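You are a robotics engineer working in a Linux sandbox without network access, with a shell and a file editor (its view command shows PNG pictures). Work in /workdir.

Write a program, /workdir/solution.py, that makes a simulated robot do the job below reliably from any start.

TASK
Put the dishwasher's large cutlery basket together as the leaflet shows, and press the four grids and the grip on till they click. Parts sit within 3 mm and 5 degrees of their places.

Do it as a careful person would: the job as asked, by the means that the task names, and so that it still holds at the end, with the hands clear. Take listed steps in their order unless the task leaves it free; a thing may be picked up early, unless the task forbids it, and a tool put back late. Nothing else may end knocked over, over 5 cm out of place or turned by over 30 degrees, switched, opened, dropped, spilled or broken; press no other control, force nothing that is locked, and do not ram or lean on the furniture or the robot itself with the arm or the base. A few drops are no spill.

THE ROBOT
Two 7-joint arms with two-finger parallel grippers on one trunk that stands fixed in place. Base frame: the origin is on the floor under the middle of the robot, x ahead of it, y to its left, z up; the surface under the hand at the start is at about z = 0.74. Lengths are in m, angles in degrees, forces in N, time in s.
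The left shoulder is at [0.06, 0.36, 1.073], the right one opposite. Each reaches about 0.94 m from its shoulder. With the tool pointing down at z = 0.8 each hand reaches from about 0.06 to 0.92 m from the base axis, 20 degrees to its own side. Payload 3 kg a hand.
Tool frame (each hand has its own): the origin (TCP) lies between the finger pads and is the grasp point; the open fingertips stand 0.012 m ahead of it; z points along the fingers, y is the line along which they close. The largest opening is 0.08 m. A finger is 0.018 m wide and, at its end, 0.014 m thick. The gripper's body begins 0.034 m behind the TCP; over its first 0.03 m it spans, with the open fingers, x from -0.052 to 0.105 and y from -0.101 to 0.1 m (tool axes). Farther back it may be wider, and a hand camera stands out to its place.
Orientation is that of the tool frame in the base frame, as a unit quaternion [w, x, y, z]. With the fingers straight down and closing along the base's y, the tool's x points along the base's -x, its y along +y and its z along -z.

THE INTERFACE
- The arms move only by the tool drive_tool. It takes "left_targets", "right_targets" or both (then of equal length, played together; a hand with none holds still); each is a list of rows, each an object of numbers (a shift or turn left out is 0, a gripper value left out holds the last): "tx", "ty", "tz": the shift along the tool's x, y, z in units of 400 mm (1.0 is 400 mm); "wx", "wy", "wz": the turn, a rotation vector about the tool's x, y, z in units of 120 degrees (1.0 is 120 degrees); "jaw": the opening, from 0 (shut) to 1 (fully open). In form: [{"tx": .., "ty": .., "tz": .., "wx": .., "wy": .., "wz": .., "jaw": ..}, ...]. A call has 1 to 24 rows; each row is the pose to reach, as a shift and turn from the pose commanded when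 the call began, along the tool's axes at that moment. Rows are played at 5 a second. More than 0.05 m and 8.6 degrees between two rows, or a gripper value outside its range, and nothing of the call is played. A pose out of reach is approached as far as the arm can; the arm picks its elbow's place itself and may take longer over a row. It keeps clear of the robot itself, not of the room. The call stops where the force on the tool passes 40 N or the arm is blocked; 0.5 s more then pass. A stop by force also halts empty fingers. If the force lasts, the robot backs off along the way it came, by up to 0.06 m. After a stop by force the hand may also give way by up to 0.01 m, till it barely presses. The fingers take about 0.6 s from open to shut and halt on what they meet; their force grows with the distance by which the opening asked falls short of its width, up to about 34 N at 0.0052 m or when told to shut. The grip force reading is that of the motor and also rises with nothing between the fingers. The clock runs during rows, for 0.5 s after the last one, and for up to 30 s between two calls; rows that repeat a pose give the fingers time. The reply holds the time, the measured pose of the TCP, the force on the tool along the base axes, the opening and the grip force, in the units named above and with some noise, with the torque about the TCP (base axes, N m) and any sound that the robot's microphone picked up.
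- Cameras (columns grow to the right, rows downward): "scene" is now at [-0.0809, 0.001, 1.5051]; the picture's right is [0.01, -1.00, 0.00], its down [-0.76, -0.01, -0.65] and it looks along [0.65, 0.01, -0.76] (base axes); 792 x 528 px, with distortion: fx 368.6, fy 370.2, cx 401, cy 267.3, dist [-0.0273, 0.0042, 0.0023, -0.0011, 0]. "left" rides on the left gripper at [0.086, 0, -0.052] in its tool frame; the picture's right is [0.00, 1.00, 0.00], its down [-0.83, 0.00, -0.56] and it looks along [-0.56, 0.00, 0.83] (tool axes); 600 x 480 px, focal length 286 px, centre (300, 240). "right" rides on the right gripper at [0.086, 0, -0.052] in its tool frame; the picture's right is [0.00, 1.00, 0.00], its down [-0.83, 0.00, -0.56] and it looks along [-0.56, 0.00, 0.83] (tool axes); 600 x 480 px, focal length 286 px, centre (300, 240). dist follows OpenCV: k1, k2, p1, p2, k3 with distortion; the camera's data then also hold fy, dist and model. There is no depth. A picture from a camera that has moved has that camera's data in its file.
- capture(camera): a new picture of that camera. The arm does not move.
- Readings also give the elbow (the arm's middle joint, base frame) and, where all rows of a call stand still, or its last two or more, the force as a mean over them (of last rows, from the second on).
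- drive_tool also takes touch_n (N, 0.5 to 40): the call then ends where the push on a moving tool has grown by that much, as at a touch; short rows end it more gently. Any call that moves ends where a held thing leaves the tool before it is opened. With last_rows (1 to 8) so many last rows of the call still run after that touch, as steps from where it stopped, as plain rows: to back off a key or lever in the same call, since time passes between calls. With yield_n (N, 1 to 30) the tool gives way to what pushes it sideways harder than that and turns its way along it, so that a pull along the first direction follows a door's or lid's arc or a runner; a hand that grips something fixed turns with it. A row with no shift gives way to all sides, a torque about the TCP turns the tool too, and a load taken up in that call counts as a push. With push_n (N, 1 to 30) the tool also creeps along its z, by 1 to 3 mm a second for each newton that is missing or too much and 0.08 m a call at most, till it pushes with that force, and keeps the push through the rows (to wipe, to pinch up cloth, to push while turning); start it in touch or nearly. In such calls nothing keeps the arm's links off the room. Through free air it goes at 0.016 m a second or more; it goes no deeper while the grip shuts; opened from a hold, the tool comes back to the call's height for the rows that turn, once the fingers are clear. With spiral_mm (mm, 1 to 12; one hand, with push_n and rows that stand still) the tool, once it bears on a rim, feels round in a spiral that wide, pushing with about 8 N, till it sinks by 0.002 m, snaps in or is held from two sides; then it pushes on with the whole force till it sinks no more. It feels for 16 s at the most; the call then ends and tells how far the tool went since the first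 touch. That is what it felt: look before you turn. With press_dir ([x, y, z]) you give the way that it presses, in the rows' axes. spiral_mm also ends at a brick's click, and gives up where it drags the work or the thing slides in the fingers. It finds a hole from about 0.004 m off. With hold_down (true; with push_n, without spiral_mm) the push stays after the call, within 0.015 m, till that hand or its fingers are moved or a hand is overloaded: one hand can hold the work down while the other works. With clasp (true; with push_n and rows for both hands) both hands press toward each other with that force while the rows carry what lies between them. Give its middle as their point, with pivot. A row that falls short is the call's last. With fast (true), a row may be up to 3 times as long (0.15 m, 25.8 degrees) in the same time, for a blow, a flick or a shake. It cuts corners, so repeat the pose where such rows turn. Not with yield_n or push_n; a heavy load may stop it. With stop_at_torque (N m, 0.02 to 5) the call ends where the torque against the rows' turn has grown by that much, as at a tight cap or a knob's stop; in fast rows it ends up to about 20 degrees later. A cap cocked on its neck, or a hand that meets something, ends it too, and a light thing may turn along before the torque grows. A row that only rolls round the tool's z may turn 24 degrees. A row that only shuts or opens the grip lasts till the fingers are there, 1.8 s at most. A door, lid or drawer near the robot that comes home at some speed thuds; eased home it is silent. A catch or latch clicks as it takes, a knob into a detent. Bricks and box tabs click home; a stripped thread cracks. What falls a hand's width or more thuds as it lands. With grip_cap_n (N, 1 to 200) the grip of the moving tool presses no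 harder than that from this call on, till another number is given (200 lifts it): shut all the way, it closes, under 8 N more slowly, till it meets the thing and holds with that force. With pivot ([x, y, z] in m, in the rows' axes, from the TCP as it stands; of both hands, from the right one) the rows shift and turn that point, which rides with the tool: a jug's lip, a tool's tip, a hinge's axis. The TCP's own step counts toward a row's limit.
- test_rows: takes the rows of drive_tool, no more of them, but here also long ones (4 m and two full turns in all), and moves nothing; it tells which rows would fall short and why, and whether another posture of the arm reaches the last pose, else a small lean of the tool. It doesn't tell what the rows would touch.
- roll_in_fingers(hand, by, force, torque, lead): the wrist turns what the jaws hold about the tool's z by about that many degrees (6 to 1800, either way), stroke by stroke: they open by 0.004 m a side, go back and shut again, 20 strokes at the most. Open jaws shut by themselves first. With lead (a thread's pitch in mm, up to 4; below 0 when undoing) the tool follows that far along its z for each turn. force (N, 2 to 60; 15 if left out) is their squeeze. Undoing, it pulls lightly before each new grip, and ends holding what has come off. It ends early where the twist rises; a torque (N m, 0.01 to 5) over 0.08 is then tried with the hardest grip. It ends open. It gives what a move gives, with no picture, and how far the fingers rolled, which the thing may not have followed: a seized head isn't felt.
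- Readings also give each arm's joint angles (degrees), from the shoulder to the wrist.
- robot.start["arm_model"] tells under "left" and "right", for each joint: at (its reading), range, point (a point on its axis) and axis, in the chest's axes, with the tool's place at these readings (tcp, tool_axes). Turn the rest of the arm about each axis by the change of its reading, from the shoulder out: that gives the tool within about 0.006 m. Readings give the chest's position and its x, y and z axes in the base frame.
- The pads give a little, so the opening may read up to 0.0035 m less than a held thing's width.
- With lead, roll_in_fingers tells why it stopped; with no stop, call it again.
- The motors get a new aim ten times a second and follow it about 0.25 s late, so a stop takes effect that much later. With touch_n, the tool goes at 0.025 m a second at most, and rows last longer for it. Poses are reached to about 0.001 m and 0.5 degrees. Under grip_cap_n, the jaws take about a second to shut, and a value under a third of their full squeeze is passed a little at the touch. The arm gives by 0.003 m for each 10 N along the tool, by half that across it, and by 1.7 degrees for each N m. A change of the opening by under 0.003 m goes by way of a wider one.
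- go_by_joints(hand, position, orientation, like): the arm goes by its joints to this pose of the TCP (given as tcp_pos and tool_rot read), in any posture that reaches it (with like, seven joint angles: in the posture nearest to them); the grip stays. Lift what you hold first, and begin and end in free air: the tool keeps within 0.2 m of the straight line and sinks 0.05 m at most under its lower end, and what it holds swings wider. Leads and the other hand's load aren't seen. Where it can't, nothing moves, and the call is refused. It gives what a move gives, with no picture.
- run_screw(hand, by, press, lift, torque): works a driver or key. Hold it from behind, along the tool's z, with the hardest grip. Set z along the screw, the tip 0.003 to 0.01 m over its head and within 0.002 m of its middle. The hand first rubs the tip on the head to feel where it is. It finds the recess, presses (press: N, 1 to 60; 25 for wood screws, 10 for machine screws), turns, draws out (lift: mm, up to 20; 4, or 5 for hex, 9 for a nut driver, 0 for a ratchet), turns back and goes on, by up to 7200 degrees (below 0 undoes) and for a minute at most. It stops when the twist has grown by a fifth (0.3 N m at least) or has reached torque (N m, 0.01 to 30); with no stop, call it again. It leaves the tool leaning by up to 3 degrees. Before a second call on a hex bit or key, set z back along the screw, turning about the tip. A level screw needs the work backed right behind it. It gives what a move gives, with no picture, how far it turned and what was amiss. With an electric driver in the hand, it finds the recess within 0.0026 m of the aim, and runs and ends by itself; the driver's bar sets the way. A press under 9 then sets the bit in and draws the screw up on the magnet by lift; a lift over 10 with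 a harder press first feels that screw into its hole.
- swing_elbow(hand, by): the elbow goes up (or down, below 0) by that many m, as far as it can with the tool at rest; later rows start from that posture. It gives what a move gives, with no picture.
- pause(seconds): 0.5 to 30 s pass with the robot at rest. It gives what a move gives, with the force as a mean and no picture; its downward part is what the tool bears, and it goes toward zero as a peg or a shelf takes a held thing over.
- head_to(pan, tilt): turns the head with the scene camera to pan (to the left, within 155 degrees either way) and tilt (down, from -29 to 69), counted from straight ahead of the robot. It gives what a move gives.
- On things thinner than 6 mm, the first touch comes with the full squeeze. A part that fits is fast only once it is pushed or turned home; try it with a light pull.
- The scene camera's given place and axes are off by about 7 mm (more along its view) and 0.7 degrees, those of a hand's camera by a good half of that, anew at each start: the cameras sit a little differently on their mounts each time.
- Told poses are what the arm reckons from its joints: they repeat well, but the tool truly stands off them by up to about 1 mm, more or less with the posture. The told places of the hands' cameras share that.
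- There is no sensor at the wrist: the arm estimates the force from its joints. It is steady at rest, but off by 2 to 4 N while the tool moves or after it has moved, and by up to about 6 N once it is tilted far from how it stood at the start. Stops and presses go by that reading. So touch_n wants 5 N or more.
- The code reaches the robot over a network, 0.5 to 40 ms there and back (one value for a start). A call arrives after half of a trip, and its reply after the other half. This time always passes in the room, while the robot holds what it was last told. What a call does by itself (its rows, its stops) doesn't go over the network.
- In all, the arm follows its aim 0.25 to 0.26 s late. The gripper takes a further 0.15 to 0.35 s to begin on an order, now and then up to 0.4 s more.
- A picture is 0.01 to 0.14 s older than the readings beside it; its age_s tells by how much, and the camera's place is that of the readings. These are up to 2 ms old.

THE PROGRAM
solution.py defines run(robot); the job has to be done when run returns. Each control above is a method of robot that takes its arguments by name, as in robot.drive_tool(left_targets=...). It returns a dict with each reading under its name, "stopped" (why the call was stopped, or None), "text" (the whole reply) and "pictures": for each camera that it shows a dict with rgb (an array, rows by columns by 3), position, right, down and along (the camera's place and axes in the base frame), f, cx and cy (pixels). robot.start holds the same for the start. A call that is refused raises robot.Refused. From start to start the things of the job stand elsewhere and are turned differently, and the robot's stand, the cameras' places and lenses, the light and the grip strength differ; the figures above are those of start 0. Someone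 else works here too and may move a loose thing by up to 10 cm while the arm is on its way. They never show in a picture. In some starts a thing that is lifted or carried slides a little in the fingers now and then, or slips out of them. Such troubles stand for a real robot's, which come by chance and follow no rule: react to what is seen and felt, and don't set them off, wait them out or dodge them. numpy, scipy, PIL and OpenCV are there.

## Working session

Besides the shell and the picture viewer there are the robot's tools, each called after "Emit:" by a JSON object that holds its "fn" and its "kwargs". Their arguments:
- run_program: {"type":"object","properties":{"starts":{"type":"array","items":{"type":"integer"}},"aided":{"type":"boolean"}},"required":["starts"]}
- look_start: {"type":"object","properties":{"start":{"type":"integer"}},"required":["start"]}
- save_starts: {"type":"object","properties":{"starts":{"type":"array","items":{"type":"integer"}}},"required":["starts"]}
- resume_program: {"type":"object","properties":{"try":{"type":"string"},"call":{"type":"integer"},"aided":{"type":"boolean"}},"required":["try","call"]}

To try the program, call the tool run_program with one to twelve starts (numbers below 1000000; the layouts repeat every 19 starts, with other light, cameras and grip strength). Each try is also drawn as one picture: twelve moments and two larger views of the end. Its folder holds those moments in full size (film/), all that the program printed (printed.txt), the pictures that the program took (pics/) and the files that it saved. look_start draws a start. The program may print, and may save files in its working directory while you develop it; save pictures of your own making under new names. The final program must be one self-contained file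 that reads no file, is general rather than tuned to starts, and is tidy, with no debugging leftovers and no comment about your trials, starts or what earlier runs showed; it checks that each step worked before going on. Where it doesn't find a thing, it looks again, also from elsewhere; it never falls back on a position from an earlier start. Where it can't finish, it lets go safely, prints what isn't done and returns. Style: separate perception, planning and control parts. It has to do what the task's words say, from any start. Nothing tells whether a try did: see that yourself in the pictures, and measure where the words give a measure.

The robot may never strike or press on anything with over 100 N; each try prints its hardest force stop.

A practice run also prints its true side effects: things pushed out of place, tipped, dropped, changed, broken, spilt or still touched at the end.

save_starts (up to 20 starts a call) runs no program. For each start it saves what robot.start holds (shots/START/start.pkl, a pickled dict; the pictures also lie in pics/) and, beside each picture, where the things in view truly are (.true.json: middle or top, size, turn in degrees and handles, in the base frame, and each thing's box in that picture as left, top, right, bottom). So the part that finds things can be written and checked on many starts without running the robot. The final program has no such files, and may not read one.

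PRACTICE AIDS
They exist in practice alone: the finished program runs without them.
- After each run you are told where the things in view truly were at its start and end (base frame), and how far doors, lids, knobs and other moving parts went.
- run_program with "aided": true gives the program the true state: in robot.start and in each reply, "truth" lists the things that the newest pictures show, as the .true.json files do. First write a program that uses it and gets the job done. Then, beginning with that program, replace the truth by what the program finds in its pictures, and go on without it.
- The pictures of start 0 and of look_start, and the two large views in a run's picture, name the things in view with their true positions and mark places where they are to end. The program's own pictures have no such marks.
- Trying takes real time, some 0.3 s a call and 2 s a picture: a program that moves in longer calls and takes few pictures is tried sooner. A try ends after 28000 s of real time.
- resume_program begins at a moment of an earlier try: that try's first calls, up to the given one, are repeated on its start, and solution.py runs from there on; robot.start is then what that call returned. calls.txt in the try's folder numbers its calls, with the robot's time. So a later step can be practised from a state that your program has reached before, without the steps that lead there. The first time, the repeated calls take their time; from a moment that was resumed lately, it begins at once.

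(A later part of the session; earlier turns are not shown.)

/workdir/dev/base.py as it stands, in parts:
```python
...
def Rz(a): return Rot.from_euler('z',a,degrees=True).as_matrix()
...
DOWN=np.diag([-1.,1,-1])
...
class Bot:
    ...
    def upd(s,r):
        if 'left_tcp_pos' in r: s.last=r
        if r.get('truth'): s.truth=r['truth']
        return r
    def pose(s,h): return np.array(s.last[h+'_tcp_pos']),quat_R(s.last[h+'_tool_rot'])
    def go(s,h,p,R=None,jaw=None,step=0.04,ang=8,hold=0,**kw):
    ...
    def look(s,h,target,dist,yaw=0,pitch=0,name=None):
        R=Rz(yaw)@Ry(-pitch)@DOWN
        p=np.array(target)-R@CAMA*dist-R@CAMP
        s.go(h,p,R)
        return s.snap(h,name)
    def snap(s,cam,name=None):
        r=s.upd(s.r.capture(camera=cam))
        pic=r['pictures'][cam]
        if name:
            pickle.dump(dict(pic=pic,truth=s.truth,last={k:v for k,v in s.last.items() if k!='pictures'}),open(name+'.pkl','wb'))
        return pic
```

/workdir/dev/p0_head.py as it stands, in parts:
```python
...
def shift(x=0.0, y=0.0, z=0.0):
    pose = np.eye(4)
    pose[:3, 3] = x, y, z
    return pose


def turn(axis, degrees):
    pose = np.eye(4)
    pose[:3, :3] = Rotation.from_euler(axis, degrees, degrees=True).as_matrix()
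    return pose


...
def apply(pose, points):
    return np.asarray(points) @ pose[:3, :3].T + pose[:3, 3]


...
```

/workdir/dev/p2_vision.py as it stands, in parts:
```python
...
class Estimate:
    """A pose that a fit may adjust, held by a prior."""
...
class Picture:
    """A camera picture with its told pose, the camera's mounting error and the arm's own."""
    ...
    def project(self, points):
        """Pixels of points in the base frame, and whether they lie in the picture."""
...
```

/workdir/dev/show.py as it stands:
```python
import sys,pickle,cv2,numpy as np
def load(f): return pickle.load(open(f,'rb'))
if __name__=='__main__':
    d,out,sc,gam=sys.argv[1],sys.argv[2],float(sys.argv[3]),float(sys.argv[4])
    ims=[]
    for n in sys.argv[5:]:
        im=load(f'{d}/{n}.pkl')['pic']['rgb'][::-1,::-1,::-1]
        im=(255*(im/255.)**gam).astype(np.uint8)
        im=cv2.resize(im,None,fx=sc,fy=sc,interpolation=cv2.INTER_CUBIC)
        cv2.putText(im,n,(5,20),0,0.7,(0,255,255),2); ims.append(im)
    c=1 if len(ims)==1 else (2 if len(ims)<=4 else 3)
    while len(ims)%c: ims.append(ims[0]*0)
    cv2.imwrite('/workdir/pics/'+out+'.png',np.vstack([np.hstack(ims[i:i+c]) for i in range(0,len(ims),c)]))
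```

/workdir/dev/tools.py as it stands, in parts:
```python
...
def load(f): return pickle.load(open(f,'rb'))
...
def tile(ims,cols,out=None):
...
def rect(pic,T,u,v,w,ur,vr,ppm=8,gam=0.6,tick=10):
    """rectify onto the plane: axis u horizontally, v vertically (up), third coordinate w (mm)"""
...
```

View /workdir/pics/a.png

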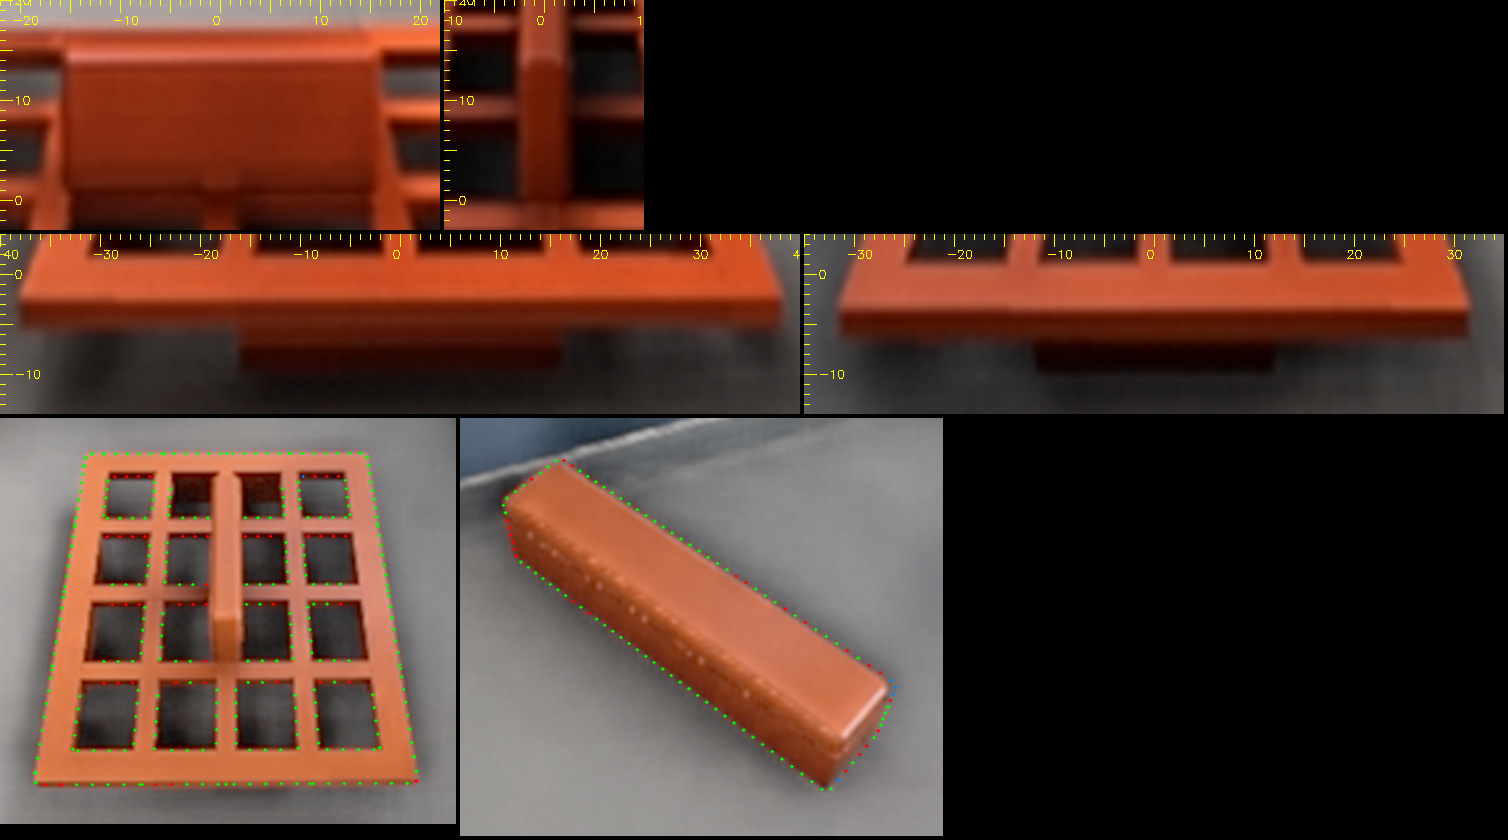

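```bash
cd /workdir/dev; cat > e3.py <<'EOF'
np.set_printoptions(precision=2,suppress=True,linewidth=170)
def run(robot):
    b=Bot(robot)
    b.go('right',[0.45,-0.35,1.05])
    tgt=np.array([0.534,0.379,0.93]); R=Rz(-87)@DOWN
    b.go('left',tgt,R)
    def rep(tag):
        p,Q=b.pose('left'); print(tag,R.T@(p-tgt)*1000,Rot.from_matrix(R.T@Q).as_rotvec(degrees=True),b.last['left_contact_force'])
    for i in range(4):
        b.upd(robot.pause(seconds=0.5)); rep('pause')
    def step(**k):
        row={a:(v/400 if a[0]=='t' else v/120) for a,v in k.items()}
        b.upd(robot.drive_tool(left_targets=[row])); rep(str(k))
    for k in [dict(tx=.3)]*3+[dict(tx=-.3)]*3+[dict(ty=.3)]*3+[dict(ty=-.3)]*3+[dict(wy=.2)]*3+[dict(wy=-.2)]*3+[dict(wx=.2)]*3+[dict(wx=-.2)]*3+[dict(tz=10),dict(tz=10),dict(tz=-10),dict(tz=-10)]: step(**k)
    b.upd(robot.pause(seconds=1)); rep('pause')
    r=robot.test_rows(left_targets=[dict(tx=0.2),dict(tx=1.6,wz=1.0),dict(tx=0.1,wz=-1.4)]); print(r)
    r=robot.test_rows(left_targets=[dict(tx=0.2)]); print(r)
    b.go('left',tgt,R,jaw=0.4); b.snap('left','w_pre0')
    b.go('left',[0.534,0.379,0.868],R); b.snap('left','w_pre')
    r=b.go('left',[0.534,0.379,0.868],R,jaw=0.0,hold=3); print(r['text']); b.snap('left','w_held0')
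    b.go('left',[0.534,0.379,0.98],R,hold=2); b.snap('left','w_held')
    R=Rz(-33)@DOWN
    b.go('left',[0.5323,0.0484,0.98],R)
    b.go('left',[0.5323,0.0484,0.962],R,hold=2); b.snap('left','w_over')
    b.look('right',[0.533,0.048,0.85],0.3,50,20); b.snap('right','w_over_r')
EOF
cat base.py e3.py > ../solution.py
```

```text
(no output)
```

Emit:
{"fn": "run_program", "kwargs": {"starts": [0], "aided": true}}

```text
start 0: the program ran to its end; ended at 43 s after 51 calls; force stops 0; side effects: cutlery wall is still touched; picture: runs/005_start0/film.png
truly, at the start (base frame, m): large cutlery basket middle [0.533, 0.048, 0.786], turned -33.0 degrees; handle wall middle [0.534, 0.379, 0.808], turned -87.0 degrees; small divider middle [0.626, 0.439, 0.788], turned -87.0 degrees; small divider middle [0.631, 0.329, 0.788], turned -87.0 degrees; small divider middle [0.721, 0.444, 0.788], turned -87.0 degrees; small divider middle [0.726, 0.334, 0.788], turned -87.0 degrees; spoon grid middle [0.77, -0.174, 0.756], turned -93.0 degrees; spoon grid middle [0.688, -0.294, 0.756], turned 169.0 degrees; spoon grid middle [0.619, -0.386, 0.756], turned -7.0 degrees; spoon grid middle [0.489, -0.346, 0.756], turned 5.0 degrees; handle grip middle [0.799, -0.321, 0.752], turned 29.0 degrees; parts tray middle [0.677, -0.327, 0.746], turned -89.0 degrees; parts tray middle [0.639, 0.385, 0.754], turned -87.0 degrees
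truly, at the end (base frame, m): large cutlery basket middle [0.533, 0.048, 0.786], turned -33.0 degrees; handle wall middle [0.533, 0.049, 0.902], turned -33.0 degrees; small divider middle [0.626, 0.439, 0.788], turned -87.0 degrees; small divider middle [0.631, 0.329, 0.788], turned -87.0 degrees; small divider middle [0.721, 0.444, 0.788], turned -87.0 degrees; small divider middle [0.726, 0.334, 0.788], turned -87.0 degrees; spoon grid middle [0.77, -0.174, 0.756], turned -93.0 degrees; spoon grid middle [0.688, -0.294, 0.756], turned 169.0 degrees; spoon grid middle [0.619, -0.386, 0.756], turned -7.0 degrees; spoon grid middle [0.489, -0.346, 0.756], turned 5.0 degrees; handle grip middle [0.799, -0.321, 0.752], turned 29.0 degrees; cutlery basket leaflet middle [0.922, 0.047, 0.873], turned -89.0 degrees; parts tray middle [0.639, 0.385, 0.754], turned -87.0 degrees; parts tray middle [0.677, -0.327, 0.746], turned -89.0 degrees
88], 'size': [0.058, 0.003, 0.088], 'yaw': -87.0, 'tilt': 0, 'foot_top_z': [0.744, 0.832]}, {'name': 'spoon grid', 'centre': [0.77, -0.174, 0.756], 'size': [0.074, 0.061, 0.025], 'yaw': -93.0, 'tilt': 6, 'foot_top_z': [0.739, 0.773]}, {'name': 'spoon grid', 'centre': [0.688, -0.294, 0.756], 'size': [0.074, 0.061, 0.025], 'yaw': 169.0, 'tilt': 0, 'foot_top_z': [0.744, 0.769]}, {'name': 'spoon grid', 'centre': [0.619, -0.386, 0.756], 'size': [0.074, 0.061, 0.025], 'yaw': -7.0, 'tilt': 0, 'foot_top_z': [0.744, 0.769]}, {'name': 'spoon grid', 'centre': [0.489, -0.346, 0.756], 'size': [0.074, 0.061, 0.025], 'yaw': 5.0, 'tilt': 6, 'foot_top_z': [0.739, 0.773]}, {'name': 'handle grip', 'centre': [0.799, -0.321, 0.752], 'size': [0.072, 0.014, 0.016], 'yaw': 29.0, 'tilt': 0, 'foot_top_z': [0.744, 0.76]}, {'name': 'parts tray', 'centre': [0.639,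 0.385, 0.754], 'size': [0.26, 0.33, 0.028], 'yaw': -87.0, 'tilt': 0, 'foot_top_z': [0.74, 0.768]}, {'name': 'parts tray', 'centre': [0.677, -0.327, 0.746], 'size': [0.26, 0.33, 0.013], 'yaw': -89.0, 'tilt': 0, 'foot_top_z': [0.74, 0.753]}], 'pictures': {}}
left t 32.7 err [ 0.9 -0.6  0.2] 0.27 F [2.3, -1.0, 2.5] gap 0.0325 None
left t 33.6 err [-0.1  0.3  0.2] 0.41 F [-0.3, -1.0, 0.0] gap 0.0325 None
left t 35.0 err [0.  0.2 0. ] 0.11 F [1.5, -0.7, 2.1] gap 0.0032 None
time: 35.0
left_tcp_pos: [0.534, 0.3792, 0.868]
left_tool_rot: [0.0, 0.688, 0.725, -0.001]
left_contact_force: [1.5, -0.7, 2.1]
left_mean force: [1.69, -0.61, 2.08]
left_ft_torque: [-0.04, 0.05, 0.07]
left_finger_gap: 0.0032
left_grasp_force: 34.0
left_joint angles: [-0.8, 8.9, -1.4, 142.5, 0.7, 28.7, -89.9]
left_elbow: [0.19, 0.3643, 1.373]
right_tcp_pos: [0.4504, -0.3499, 1.0499]
right_tool_rot: [0.0, -0.003, 1.0, -0.002]
right_contact_force: [-2.1, 0.2, -1.4]
right_mean force: [-2.22, 0.22, -1.25]
right_ft_torque: [0.0, -0.31, 0.1]
right_finger_gap: 0.0801
right_grasp_force: 0.0
right_joint angles: [5.9, -26.4, -4.1, 148.7, -2.4, 57.6, 3.1]
right_elbow: [-0.0061, -0.373, 1.393]
left joints allow a turn about the tool's z of: [120.0, -250.0]
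chest position: [0.0001, -0.0001, 1.0729]
chest axes: [[1.0, 0.0, 0.0], [0.0, 1.0, 0.0], [0.0, 0.0, 1.0]]
head pan, tilt: [0.7, 49.1]
left t 36.6 err [-1.1  0.2 -0.4] 0.11 F [0.5, 0.3, 1.9] gap 0.0032 None
left t 39.0 err [ 0.  -0.4  0.2] 0.15 F [-0.2, -2.0, 0.4] gap 0.0032 None
left t 40.1 err [0.2 0.7 0.4] 0.27 F [1.6, -3.7, 0.8] gap 0.0032 None
right t 43.0 err [-0.1 -0.4  0.6] 0.4 F [0.3, -0.4, -2.4] gap 0.0801 None
```

```bash
cd /workdir/dev; head -38 ../runs/005_start0/printed.txt | cut -c1-420; python3 show.py ../runs/005_start0 a 1.3 0.6 w_held0 w_held w_over w_over_r
```

```text
right t 2.3 err [0.4 0.  0. ] 0.2 F [-1.7, 0.9, -0.9] gap 0.0801 None
left t 5.1 err [-0.5 -0.1  0.3] 0.35 F [1.2, -0.5, 0.8] gap 0.0801 None
pause [ 0.1   0.01 -0.2 ] [ 0.25 -0.07  0.  ] [2.2, -1.4, -0.6]
pause [ 0.1   0.01 -0.2 ] [ 0.25 -0.07  0.  ] [2.2, -2.6, -0.1]
pause [ 0.1   0.01 -0.2 ] [ 0.25 -0.07  0.  ] [2.8, -2.5, -0.5]
pause [ 0.1   0.01 -0.2 ] [ 0.25 -0.07  0.  ] [2.4, -2.8, -0.6]
{'tx': 0.3} [ 0.1   0.01 -0.2 ] [ 0.25 -0.07  0.  ] [2.1, -2.8, -0.6]
{'tx': 0.3} [ 0.1   0.01 -0.2 ] [ 0.25 -0.07  0.  ] [2.6, -2.7, -0.8]
{'tx': 0.3} [ 0.1   0.01 -0.2 ] [ 0.25 -0.07  0.  ] [2.0, -2.2, -1.5]
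{'tx': -0.3} [ 0.1   0.01 -0.2 ] [ 0.25 -0.07  0.  ] [2.0, -2.4, -2.1]
{'tx': -0.3} [ 0.1   0.01 -0.2 ] [ 0.25 -0.07  0.  ] [2.5, -1.3, -2.0]
{'tx': -0.3} [ 0.1   0.01 -0.2 ] [ 0.25 -0.07  0.  ] [2.3, -1.3, -2.1]
{'ty': 0.3} [ 0.1   0.01 -0.2 ] [ 0.25 -0.07  0.  ] [1.9, -1.2, -2.6]
{'ty': 0.3} [ 0.14  1.11 -0.3 ] [ 0.25 -0.07  0.  ] [0.6, -1.0, -0.6]
{'ty': 0.3} [ 0.14  1.11 -0.2 ] [ 0.25 -0.07  0.  ] [0.5, -1.3, 1.2]
{'ty': -0.3} [ 0.14  1.11 -0.2 ] [ 0.25 -0.07  0.  ] [0.8, -0.9, 0.8]
{'ty': -0.3} [ 0.14  1.11 -0.2 ] [ 0.25 -0.07  0.  ] [0.2, -0.9, 0.8]
{'ty': -0.3} [ 0.29  0.12 -0.2 ] [ 0.25 -0.07  0.  ] [1.2, -0.8, 0.4]
{'wy': 0.2} [ 0.19  0.21 -0.3 ] [0.23 0.41 0.  ] [1.8, -0.7, 0.8]
{'wy': 0.2} [ 0.19  0.11 -0.3 ] [0.23 0.41 0.  ] [1.9, -0.5, 0.8]
{'wy': 0.2} [ 0.19  0.11 -0.3 ] [0.23 0.41 0.  ] [1.2, -0.8, 0.6]
{'wy': -0.2} [ 0.19  0.11 -0.3 ] [0.23 0.41 0.  ] [1.3, -0.8, 0.5]
{'wy': -0.2} [ 0.19  0.11 -0.3 ] [0.23 0.41 0.  ] [0.6, -0.9, 0.0]
{'wy': -0.2} [ 0.39  0.12 -0.3 ] [ 0.25 -0.07  0.  ] [1.7, -0.1, 0.6]
{'wx': 0.2} [ 0.29  0.12 -0.3 ] [ 0.25 -0.07  0.  ] [1.6, 0.3, 0.2]
{'wx': 0.2} [ 0.29  0.12 -0.3 ] [ 0.25 -0.07  0.  ] [1.8, 0.2, 0.6]
{'wx': 0.2} [ 0.28  0.42 -0.3 ] [ 0.73 -0.06  0.  ] [0.9, 0.3, -0.2]
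{'wx': -0.2} [ 0.29  0.22 -0.3 ] [ 0.73 -0.06  0.  ] [1.5, 0.0, 0.0]
{'wx': -0.2} [ 0.4   0.02 -0.2 ] [ 0.25 -0.07  0.  ] [1.9, -1.3, 1.0]
{'wx': -0.2} [ 0.29  0.12 -0.3 ] [ 0.25 -0.07  0.  ] [1.9, -1.6, 2.1]
{'tz': 10} [ 0.19  0.11 10.6 ] [ 0.25 -0.07  0.  ] [1.3, -1.1, 0.7]
{'tz': 10} [ 0.29  0.12 19.1 ] [ 0.08 -0.08  0.  ] [0.6, -0.4, 1.4]
{'tz': -10} [ 0.41 -0.18  9.9 ] [ 0.25 -0.07  0.  ] [1.9, -3.0, 1.1]
{'tz': -10} [ 0.32 -0.28  0.3 ] [ 0.25 -0.07  0.  ] [-0.1, -1.4, -0.5]
pause [ 0.32 -0.28  0.2 ] [ 0.25 -0.07  0.  ] [0.8, -3.1, 0.3]
{'stopped': None, 'text': 'left hand would fall short: row 2, 3 (row 2: joint 7 at its end (1 is at the shoulder); short by 0.09 m and 19.0 degrees; another posture of the arm reaches the last pose)', 'left hand would fall short': 'row 2, 3 (row 2: joint 7 at its end (1 is at the shoulder); short by 0.09 m and 19.0 degrees; another posture of the arm reaches the last pose)', 'truth': [{'name': 'large cutlery basket',
{'stopped': None, 'text': 'every row is in reach', 'every row is in reach': '', 'truth': [{'name': 'large cutlery basket', 'centre': [0.533, 0.048, 0.786], 'size': [0.224, 0.128, 0.092], 'yaw': -33.0, 'tilt': 0, 'foot_top_z': [0.74, 0.832]}, {'name': 'handle wall', 'centre': [0.534, 0.379, 0.808], 'size': [0.217, 0.014, 0.128], 'yaw': -87.0, 'tilt': 0, 'foot_top_z': [0.744, 0.872]}, {'name': 'small divider', 'centre'
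left t 32.7 err [ 0.9 -0.6  0.2] 0.27 F [2.3, -1.0, 2.5] gap 0.0325 None
```

View /workdir/pics/a.png

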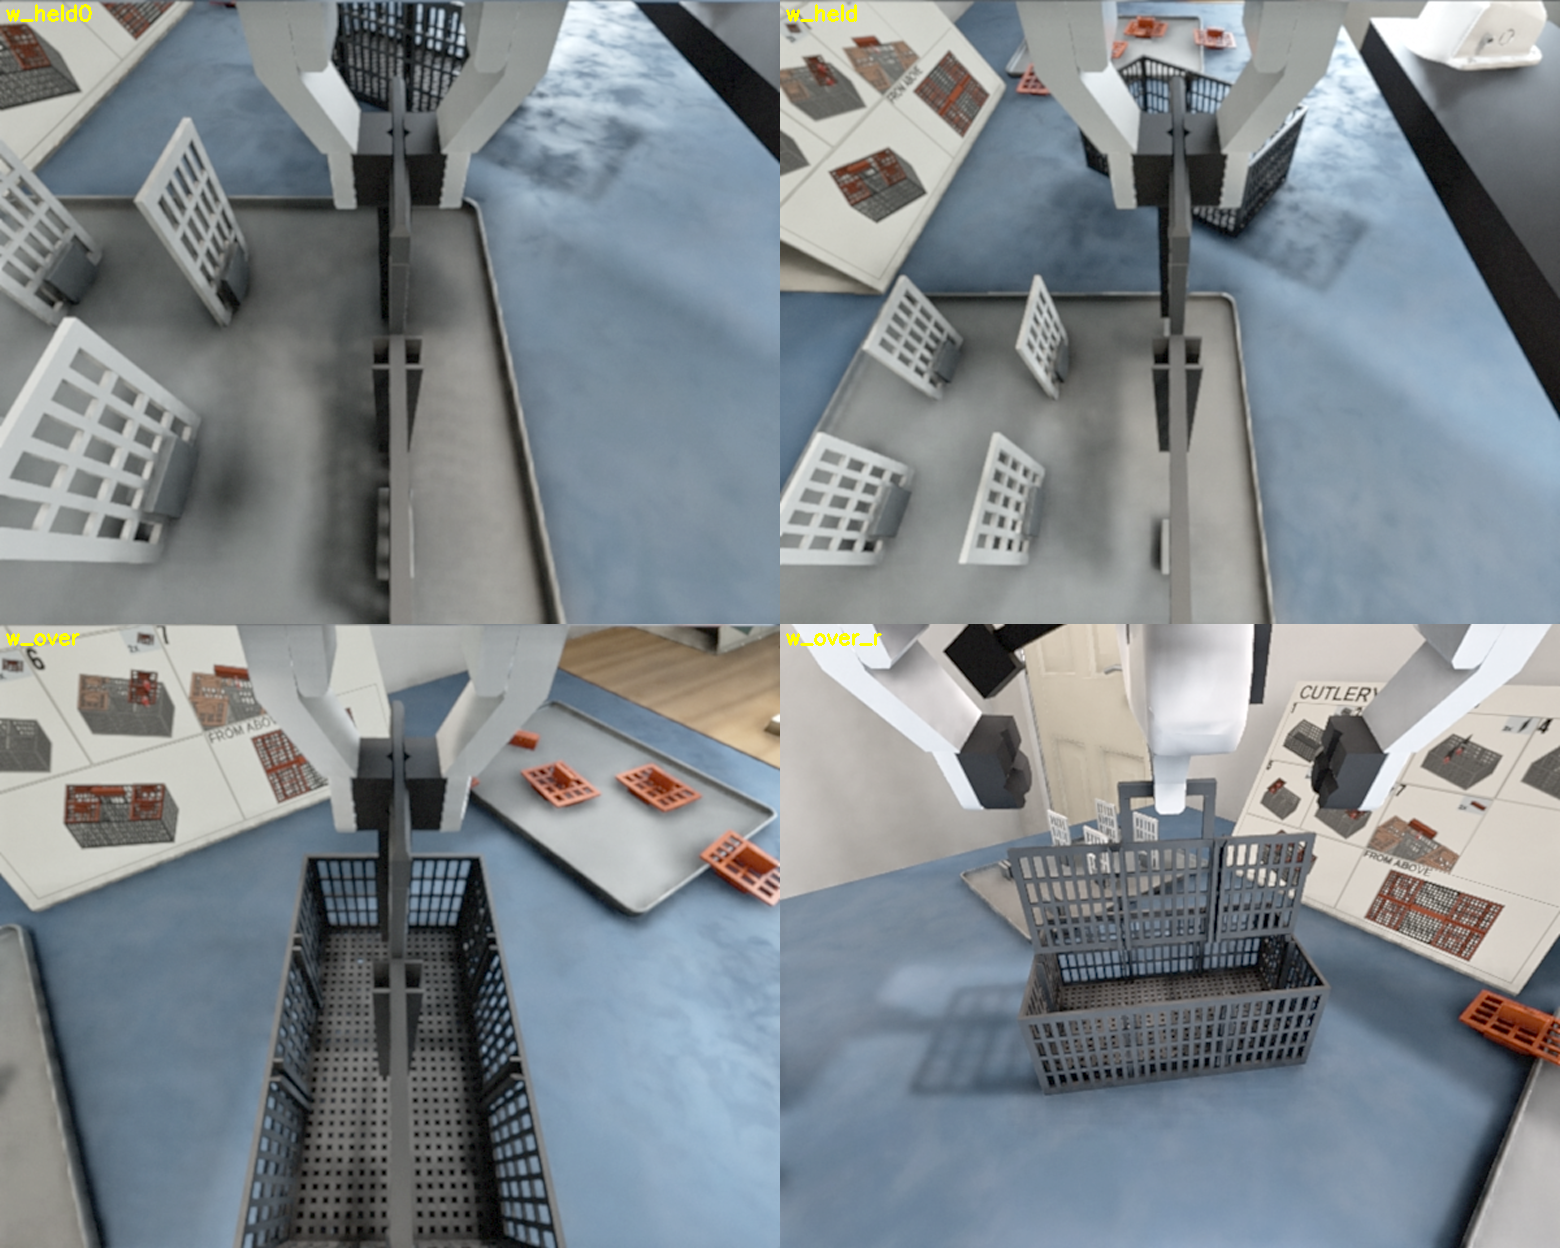

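```bash
cd /workdir/dev; cat > e4.py <<'EOF'
np.set_printoptions(precision=2,suppress=True,linewidth=170)
def run(robot):
    b=Bot(robot)
    tgt=np.array([0.534,0.2,1.0]); R=Rz(-30)@DOWN
    b.go('left',tgt,R,hold=3)
    def st():
        p,Q=b.pose('left'); return np.r_[R.T@(p-tgt)*1000,Rot.from_matrix(R.T@Q).as_rotvec(degrees=True)]
    K=['tx','ty','tz','wx','wy','wz']
    def row(v): return {a:float(x/400 if a[0]=='t' else x/120) for a,x in zip(K,v)}
    def step(*vs):
        b.upd(robot.drive_tool(left_targets=[row(v) for v in vs])); return st()
    print(st())
    I=np.eye(6)
    for ax,s in [(0,.2),(2,.2),(4,.1)]:
        out=np.array([step(I[ax]*s*sg) for sg in [1]*14+[-1]*14]); print(K[ax],s,out[:,ax]); print('   others',np.ptp(out,axis=0))
    for ax,s,big in [(0,.2,6),(4,.1,3)]:
        out=np.array([step(I[ax]*big,I[ax]*big,I[ax]*s,I[ax]*s,I[ax]*s) for i in range(12)]); print('away',K[ax],s,out[:,ax]); print('   others',np.ptp(out,axis=0))
        print(step(-I[ax]*s*12))
    out=np.array([step(I[0]*.2+I[2]*10,I[0]*.2+I[2]*10,I[0]*.2,I[0]*.2,I[0]*.2) for i in range(10)]); print('away z',out.T)
    out=np.array([step(I[0]*0) for i in range(6)]); print('zero',out.T)
    out=np.array([step(I[2]*5) for i in range(12)]); print('z5',out.T)
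EOF
cat base.py e4.py > ../solution.py
```

```text
(no output)
```

Emit:
{"fn": "run_program", "kwargs": {"starts": [0], "aided": true}}

```text
start 0: the program ran to its end; ended at 131 s after 139 calls; force stops 0; side effects: none; picture: runs/006_start0/film.png
truly, at the start (base frame, m): large cutlery basket middle [0.533, 0.048, 0.786], turned -33.0 degrees; handle wall middle [0.534, 0.379, 0.808], turned -87.0 degrees; small divider middle [0.626, 0.439, 0.788], turned -87.0 degrees; small divider middle [0.631, 0.329, 0.788], turned -87.0 degrees; small divider middle [0.721, 0.444, 0.788], turned -87.0 degrees; small divider middle [0.726, 0.334, 0.788], turned -87.0 degrees; spoon grid middle [0.77, -0.174, 0.756], turned -93.0 degrees; spoon grid middle [0.688, -0.294, 0.756], turned 169.0 degrees; spoon grid middle [0.619, -0.386, 0.756], turned -7.0 degrees; spoon grid middle [0.489, -0.346, 0.756], turned 5.0 degrees; handle grip middle [0.799, -0.321, 0.752], turned 29.0 degrees; parts tray middle [0.677, -0.327, 0.746], turned -89.0 degrees; parts tray middle [0.639, 0.385, 0.754], turned -87.0 degrees
truly, at the end (base frame, m): large cutlery basket middle [0.533, 0.048, 0.786], turned -33.0 degrees; handle wall middle [0.534, 0.379, 0.808], turned -87.0 degrees; small divider middle [0.626, 0.439, 0.788], turned -87.0 degrees; small divider middle [0.631, 0.329, 0.788], turned -87.0 degrees; small divider middle [0.721, 0.444, 0.788], turned -87.0 degrees; small divider middle [0.726, 0.334, 0.788], turned -87.0 degrees; spoon grid middle [0.77, -0.174, 0.756], turned -93.0 degrees; spoon grid middle [0.688, -0.294, 0.756], turned 169.0 degrees; spoon grid middle [0.619, -0.386, 0.756], turned -7.0 degrees; spoon grid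 middle [0.489, -0.346, 0.756], turned 5.0 degrees; handle grip middle [0.799, -0.321, 0.752], turned 29.0 degrees; parts tray middle [0.639, 0.385, 0.754], turned -87.0 degrees; parts tray middle [0.677, -0.327, 0.746], turned -89.0 degrees; cutlery basket leaflet middle [0.922, 0.047, 0.873], turned -89.0 degrees
left t 1.9 err [ 0.1 -0.5  0.5] 0.16 F [-0.3, -1.5, 1.1] gap 0.0801 None
[-0.34 -0.38 -0.5  -0.08  0.14  0.02]
tx 0.2 [-0.34 -0.34 -0.34 -0.34  0.35  0.43  0.43  0.43  1.22  1.17  1.17  1.81  2.06  2.58  2.53  2.53  1.98  1.07  1.07  1.07  1.07  1.07  1.07  0.25  0.29  0.29 -0.3  -0.3 ]
   others [2.92 1.31 0.5  0.   0.   0.11]
tz 0.2 [-0.3 -0.3  1.   0.9  0.9  0.9  0.9  1.6  1.6  1.6  1.6  1.6  2.8  2.8  2.8  2.8  1.7  1.7  1.7  1.7  1.7  1.7  0.8  0.8  0.8  0.8  0.  -0.2]
   others [0.27 0.14 3.1  0.03 0.11 0.11]
wy 0.1 [0.14 0.14 0.14 0.44 0.44 0.44 0.44 0.44 1.08 1.06 1.06 1.06 1.06 1.36 1.36 1.36 0.94 0.94 0.94 0.94 0.94 0.94 0.56 0.56 0.56 0.3  0.3  0.3 ]
   others [0.32 0.48 0.3  0.57 1.22 0.11]
away tx 0.2 [0.12 0.24 0.38 0.07 1.04 1.03 1.03 1.79 1.84 2.25 2.   2.03]
   others [2.17 0.81 0.4  0.   0.   0.  ]
[-0.11 -0.4   0.   -0.14 -0.08  0.02]
away wy 0.1 [-0.05  0.42  0.55  0.42  0.55  0.78  0.64  0.94  0.75  1.14  1.09  1.2 ]
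   others [0.78 0.91 0.9  0.43 1.25 0.22]
[-0.24 -0.21 -0.2  -0.08  0.14 -0.09]
away z [[-0.15 -0.37 -0.03  0.17  0.61  0.92  1.04  1.3   1.65  1.64]
 [-0.26 -0.25 -0.45 -0.1  -0.35 -0.41  0.21  0.06 -0.14 -0.37]
 [ 0.2   0.1   0.    0.4  -0.2   0.3   0.    0.1  -0.4  -0.1 ]
 [-0.08 -0.08 -0.08 -0.08 -0.08 -0.08 -0.08 -0.08 -0.08 -0.08]
 [ 0.14  0.14  0.14  0.14  0.14  0.14  0.14  0.14  0.14  0.14]
 [-0.09 -0.09 -0.09 -0.09 -0.09 -0.09 -0.09 -0.09 -0.09 -0.09]]
zero [[ 1.64  1.64  1.64  1.64  1.64  1.64]
 [-0.37 -0.37 -0.37 -0.37 -0.37 -0.37]
 [-0.1  -0.1  -0.1  -0.1  -0.1  -0.1 ]
 [-0.08 -0.08 -0.08 -0.08 -0.08 -0.08]
 [ 0.14  0.14  0.14  0.14  0.14  0.14]
 [-0.09 -0.09 -0.09 -0.09 -0.09 -0.09]]
z5 [[ 1.28  1.6   1.69  1.51  1.41  1.56  1.31  1.23  2.23  1.74  1.5   1.64]
 [-0.39 -0.23 -0.28 -0.18 -0.35 -0.09 -0.53 -0.48 -0.13 -0.19 -0.4  -0.37]
 [ 5.    9.9  15.2  19.4  25.   29.9  35.1  39.9  44.6  50.6  54.7  59.8 ]
 [-0.08 -0.08 -0.08 -0.08 -0.08 -0.08 -0.08 -0.08 -0.08 -0.08 -0.08 -0.08]
 [ 0.14  0.14  0.14  0.14  0.14  0.14  0.14  0.14  0.14  0.14  0.14  0.14]
 [-0.09 -0.09 -0.09 -0.09 -0.09 -0.09 -0.09 -0.09 -0.09 -0.09 -0.09 -0.09]]
```

```bash
cd /workdir/dev
cat > g5.py <<'EOF'
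from tools import *
import json
mount=Estimate(load('g3.pkl')[0])
def pic(n,d='../runs/003_start0/pics/'):
    j=json.load(open(d+n+'.json')); j['rgb']=cv2.imread('../runs/003_start0/'+{'005_left':'leaf_all','019_left':'leaf_5'}[n]+'.png')[...,::-1]; return Picture(j,mount)
p=pic('005_left')
# corners in the 2.2x flipped view
c=np.array([[197,876],[1062,864],[1033,268],[224,270]])/2.2; c=np.array([599.5,479.5])-c
from scipy.optimize import least_squares
def pts(v):
    x,y,yaw,lean,h,z=v
    T=shift(x,y,z)@turn('z',yaw)@turn('x',-lean)
    return apply(T,[[-.21,0,0],[.21,0,0],[.21,0,h],[-.21,0,h]]),T
r=least_squares(lambda v:(p.project(pts(v)[0])[0]-c).ravel(),[.83,.047,-89,25,.3,.74]); print(np.round(r.x,4).tolist(),r.fun,pts(r.x)[0]*1000)
T=pts(r.x)[1]; q=pic('019_left')
tile([rect(q,T,0,2,0,(40,180),(5,90),9,1)],1,'a')
EOF
python3 g5.py
```

```text
[0.8249, 0.0455, -89.3169, 29.8106, 0.3014, 0.7439] [-0.25  0.2  -0.29 -0.19  0.31 -0.06  0.27  0.06] [[ 822.38  255.5   743.94]
 [ 827.39 -164.47  743.94]
 [ 977.21 -162.68 1005.45]
 [ 972.21  257.29 1005.45]]
```

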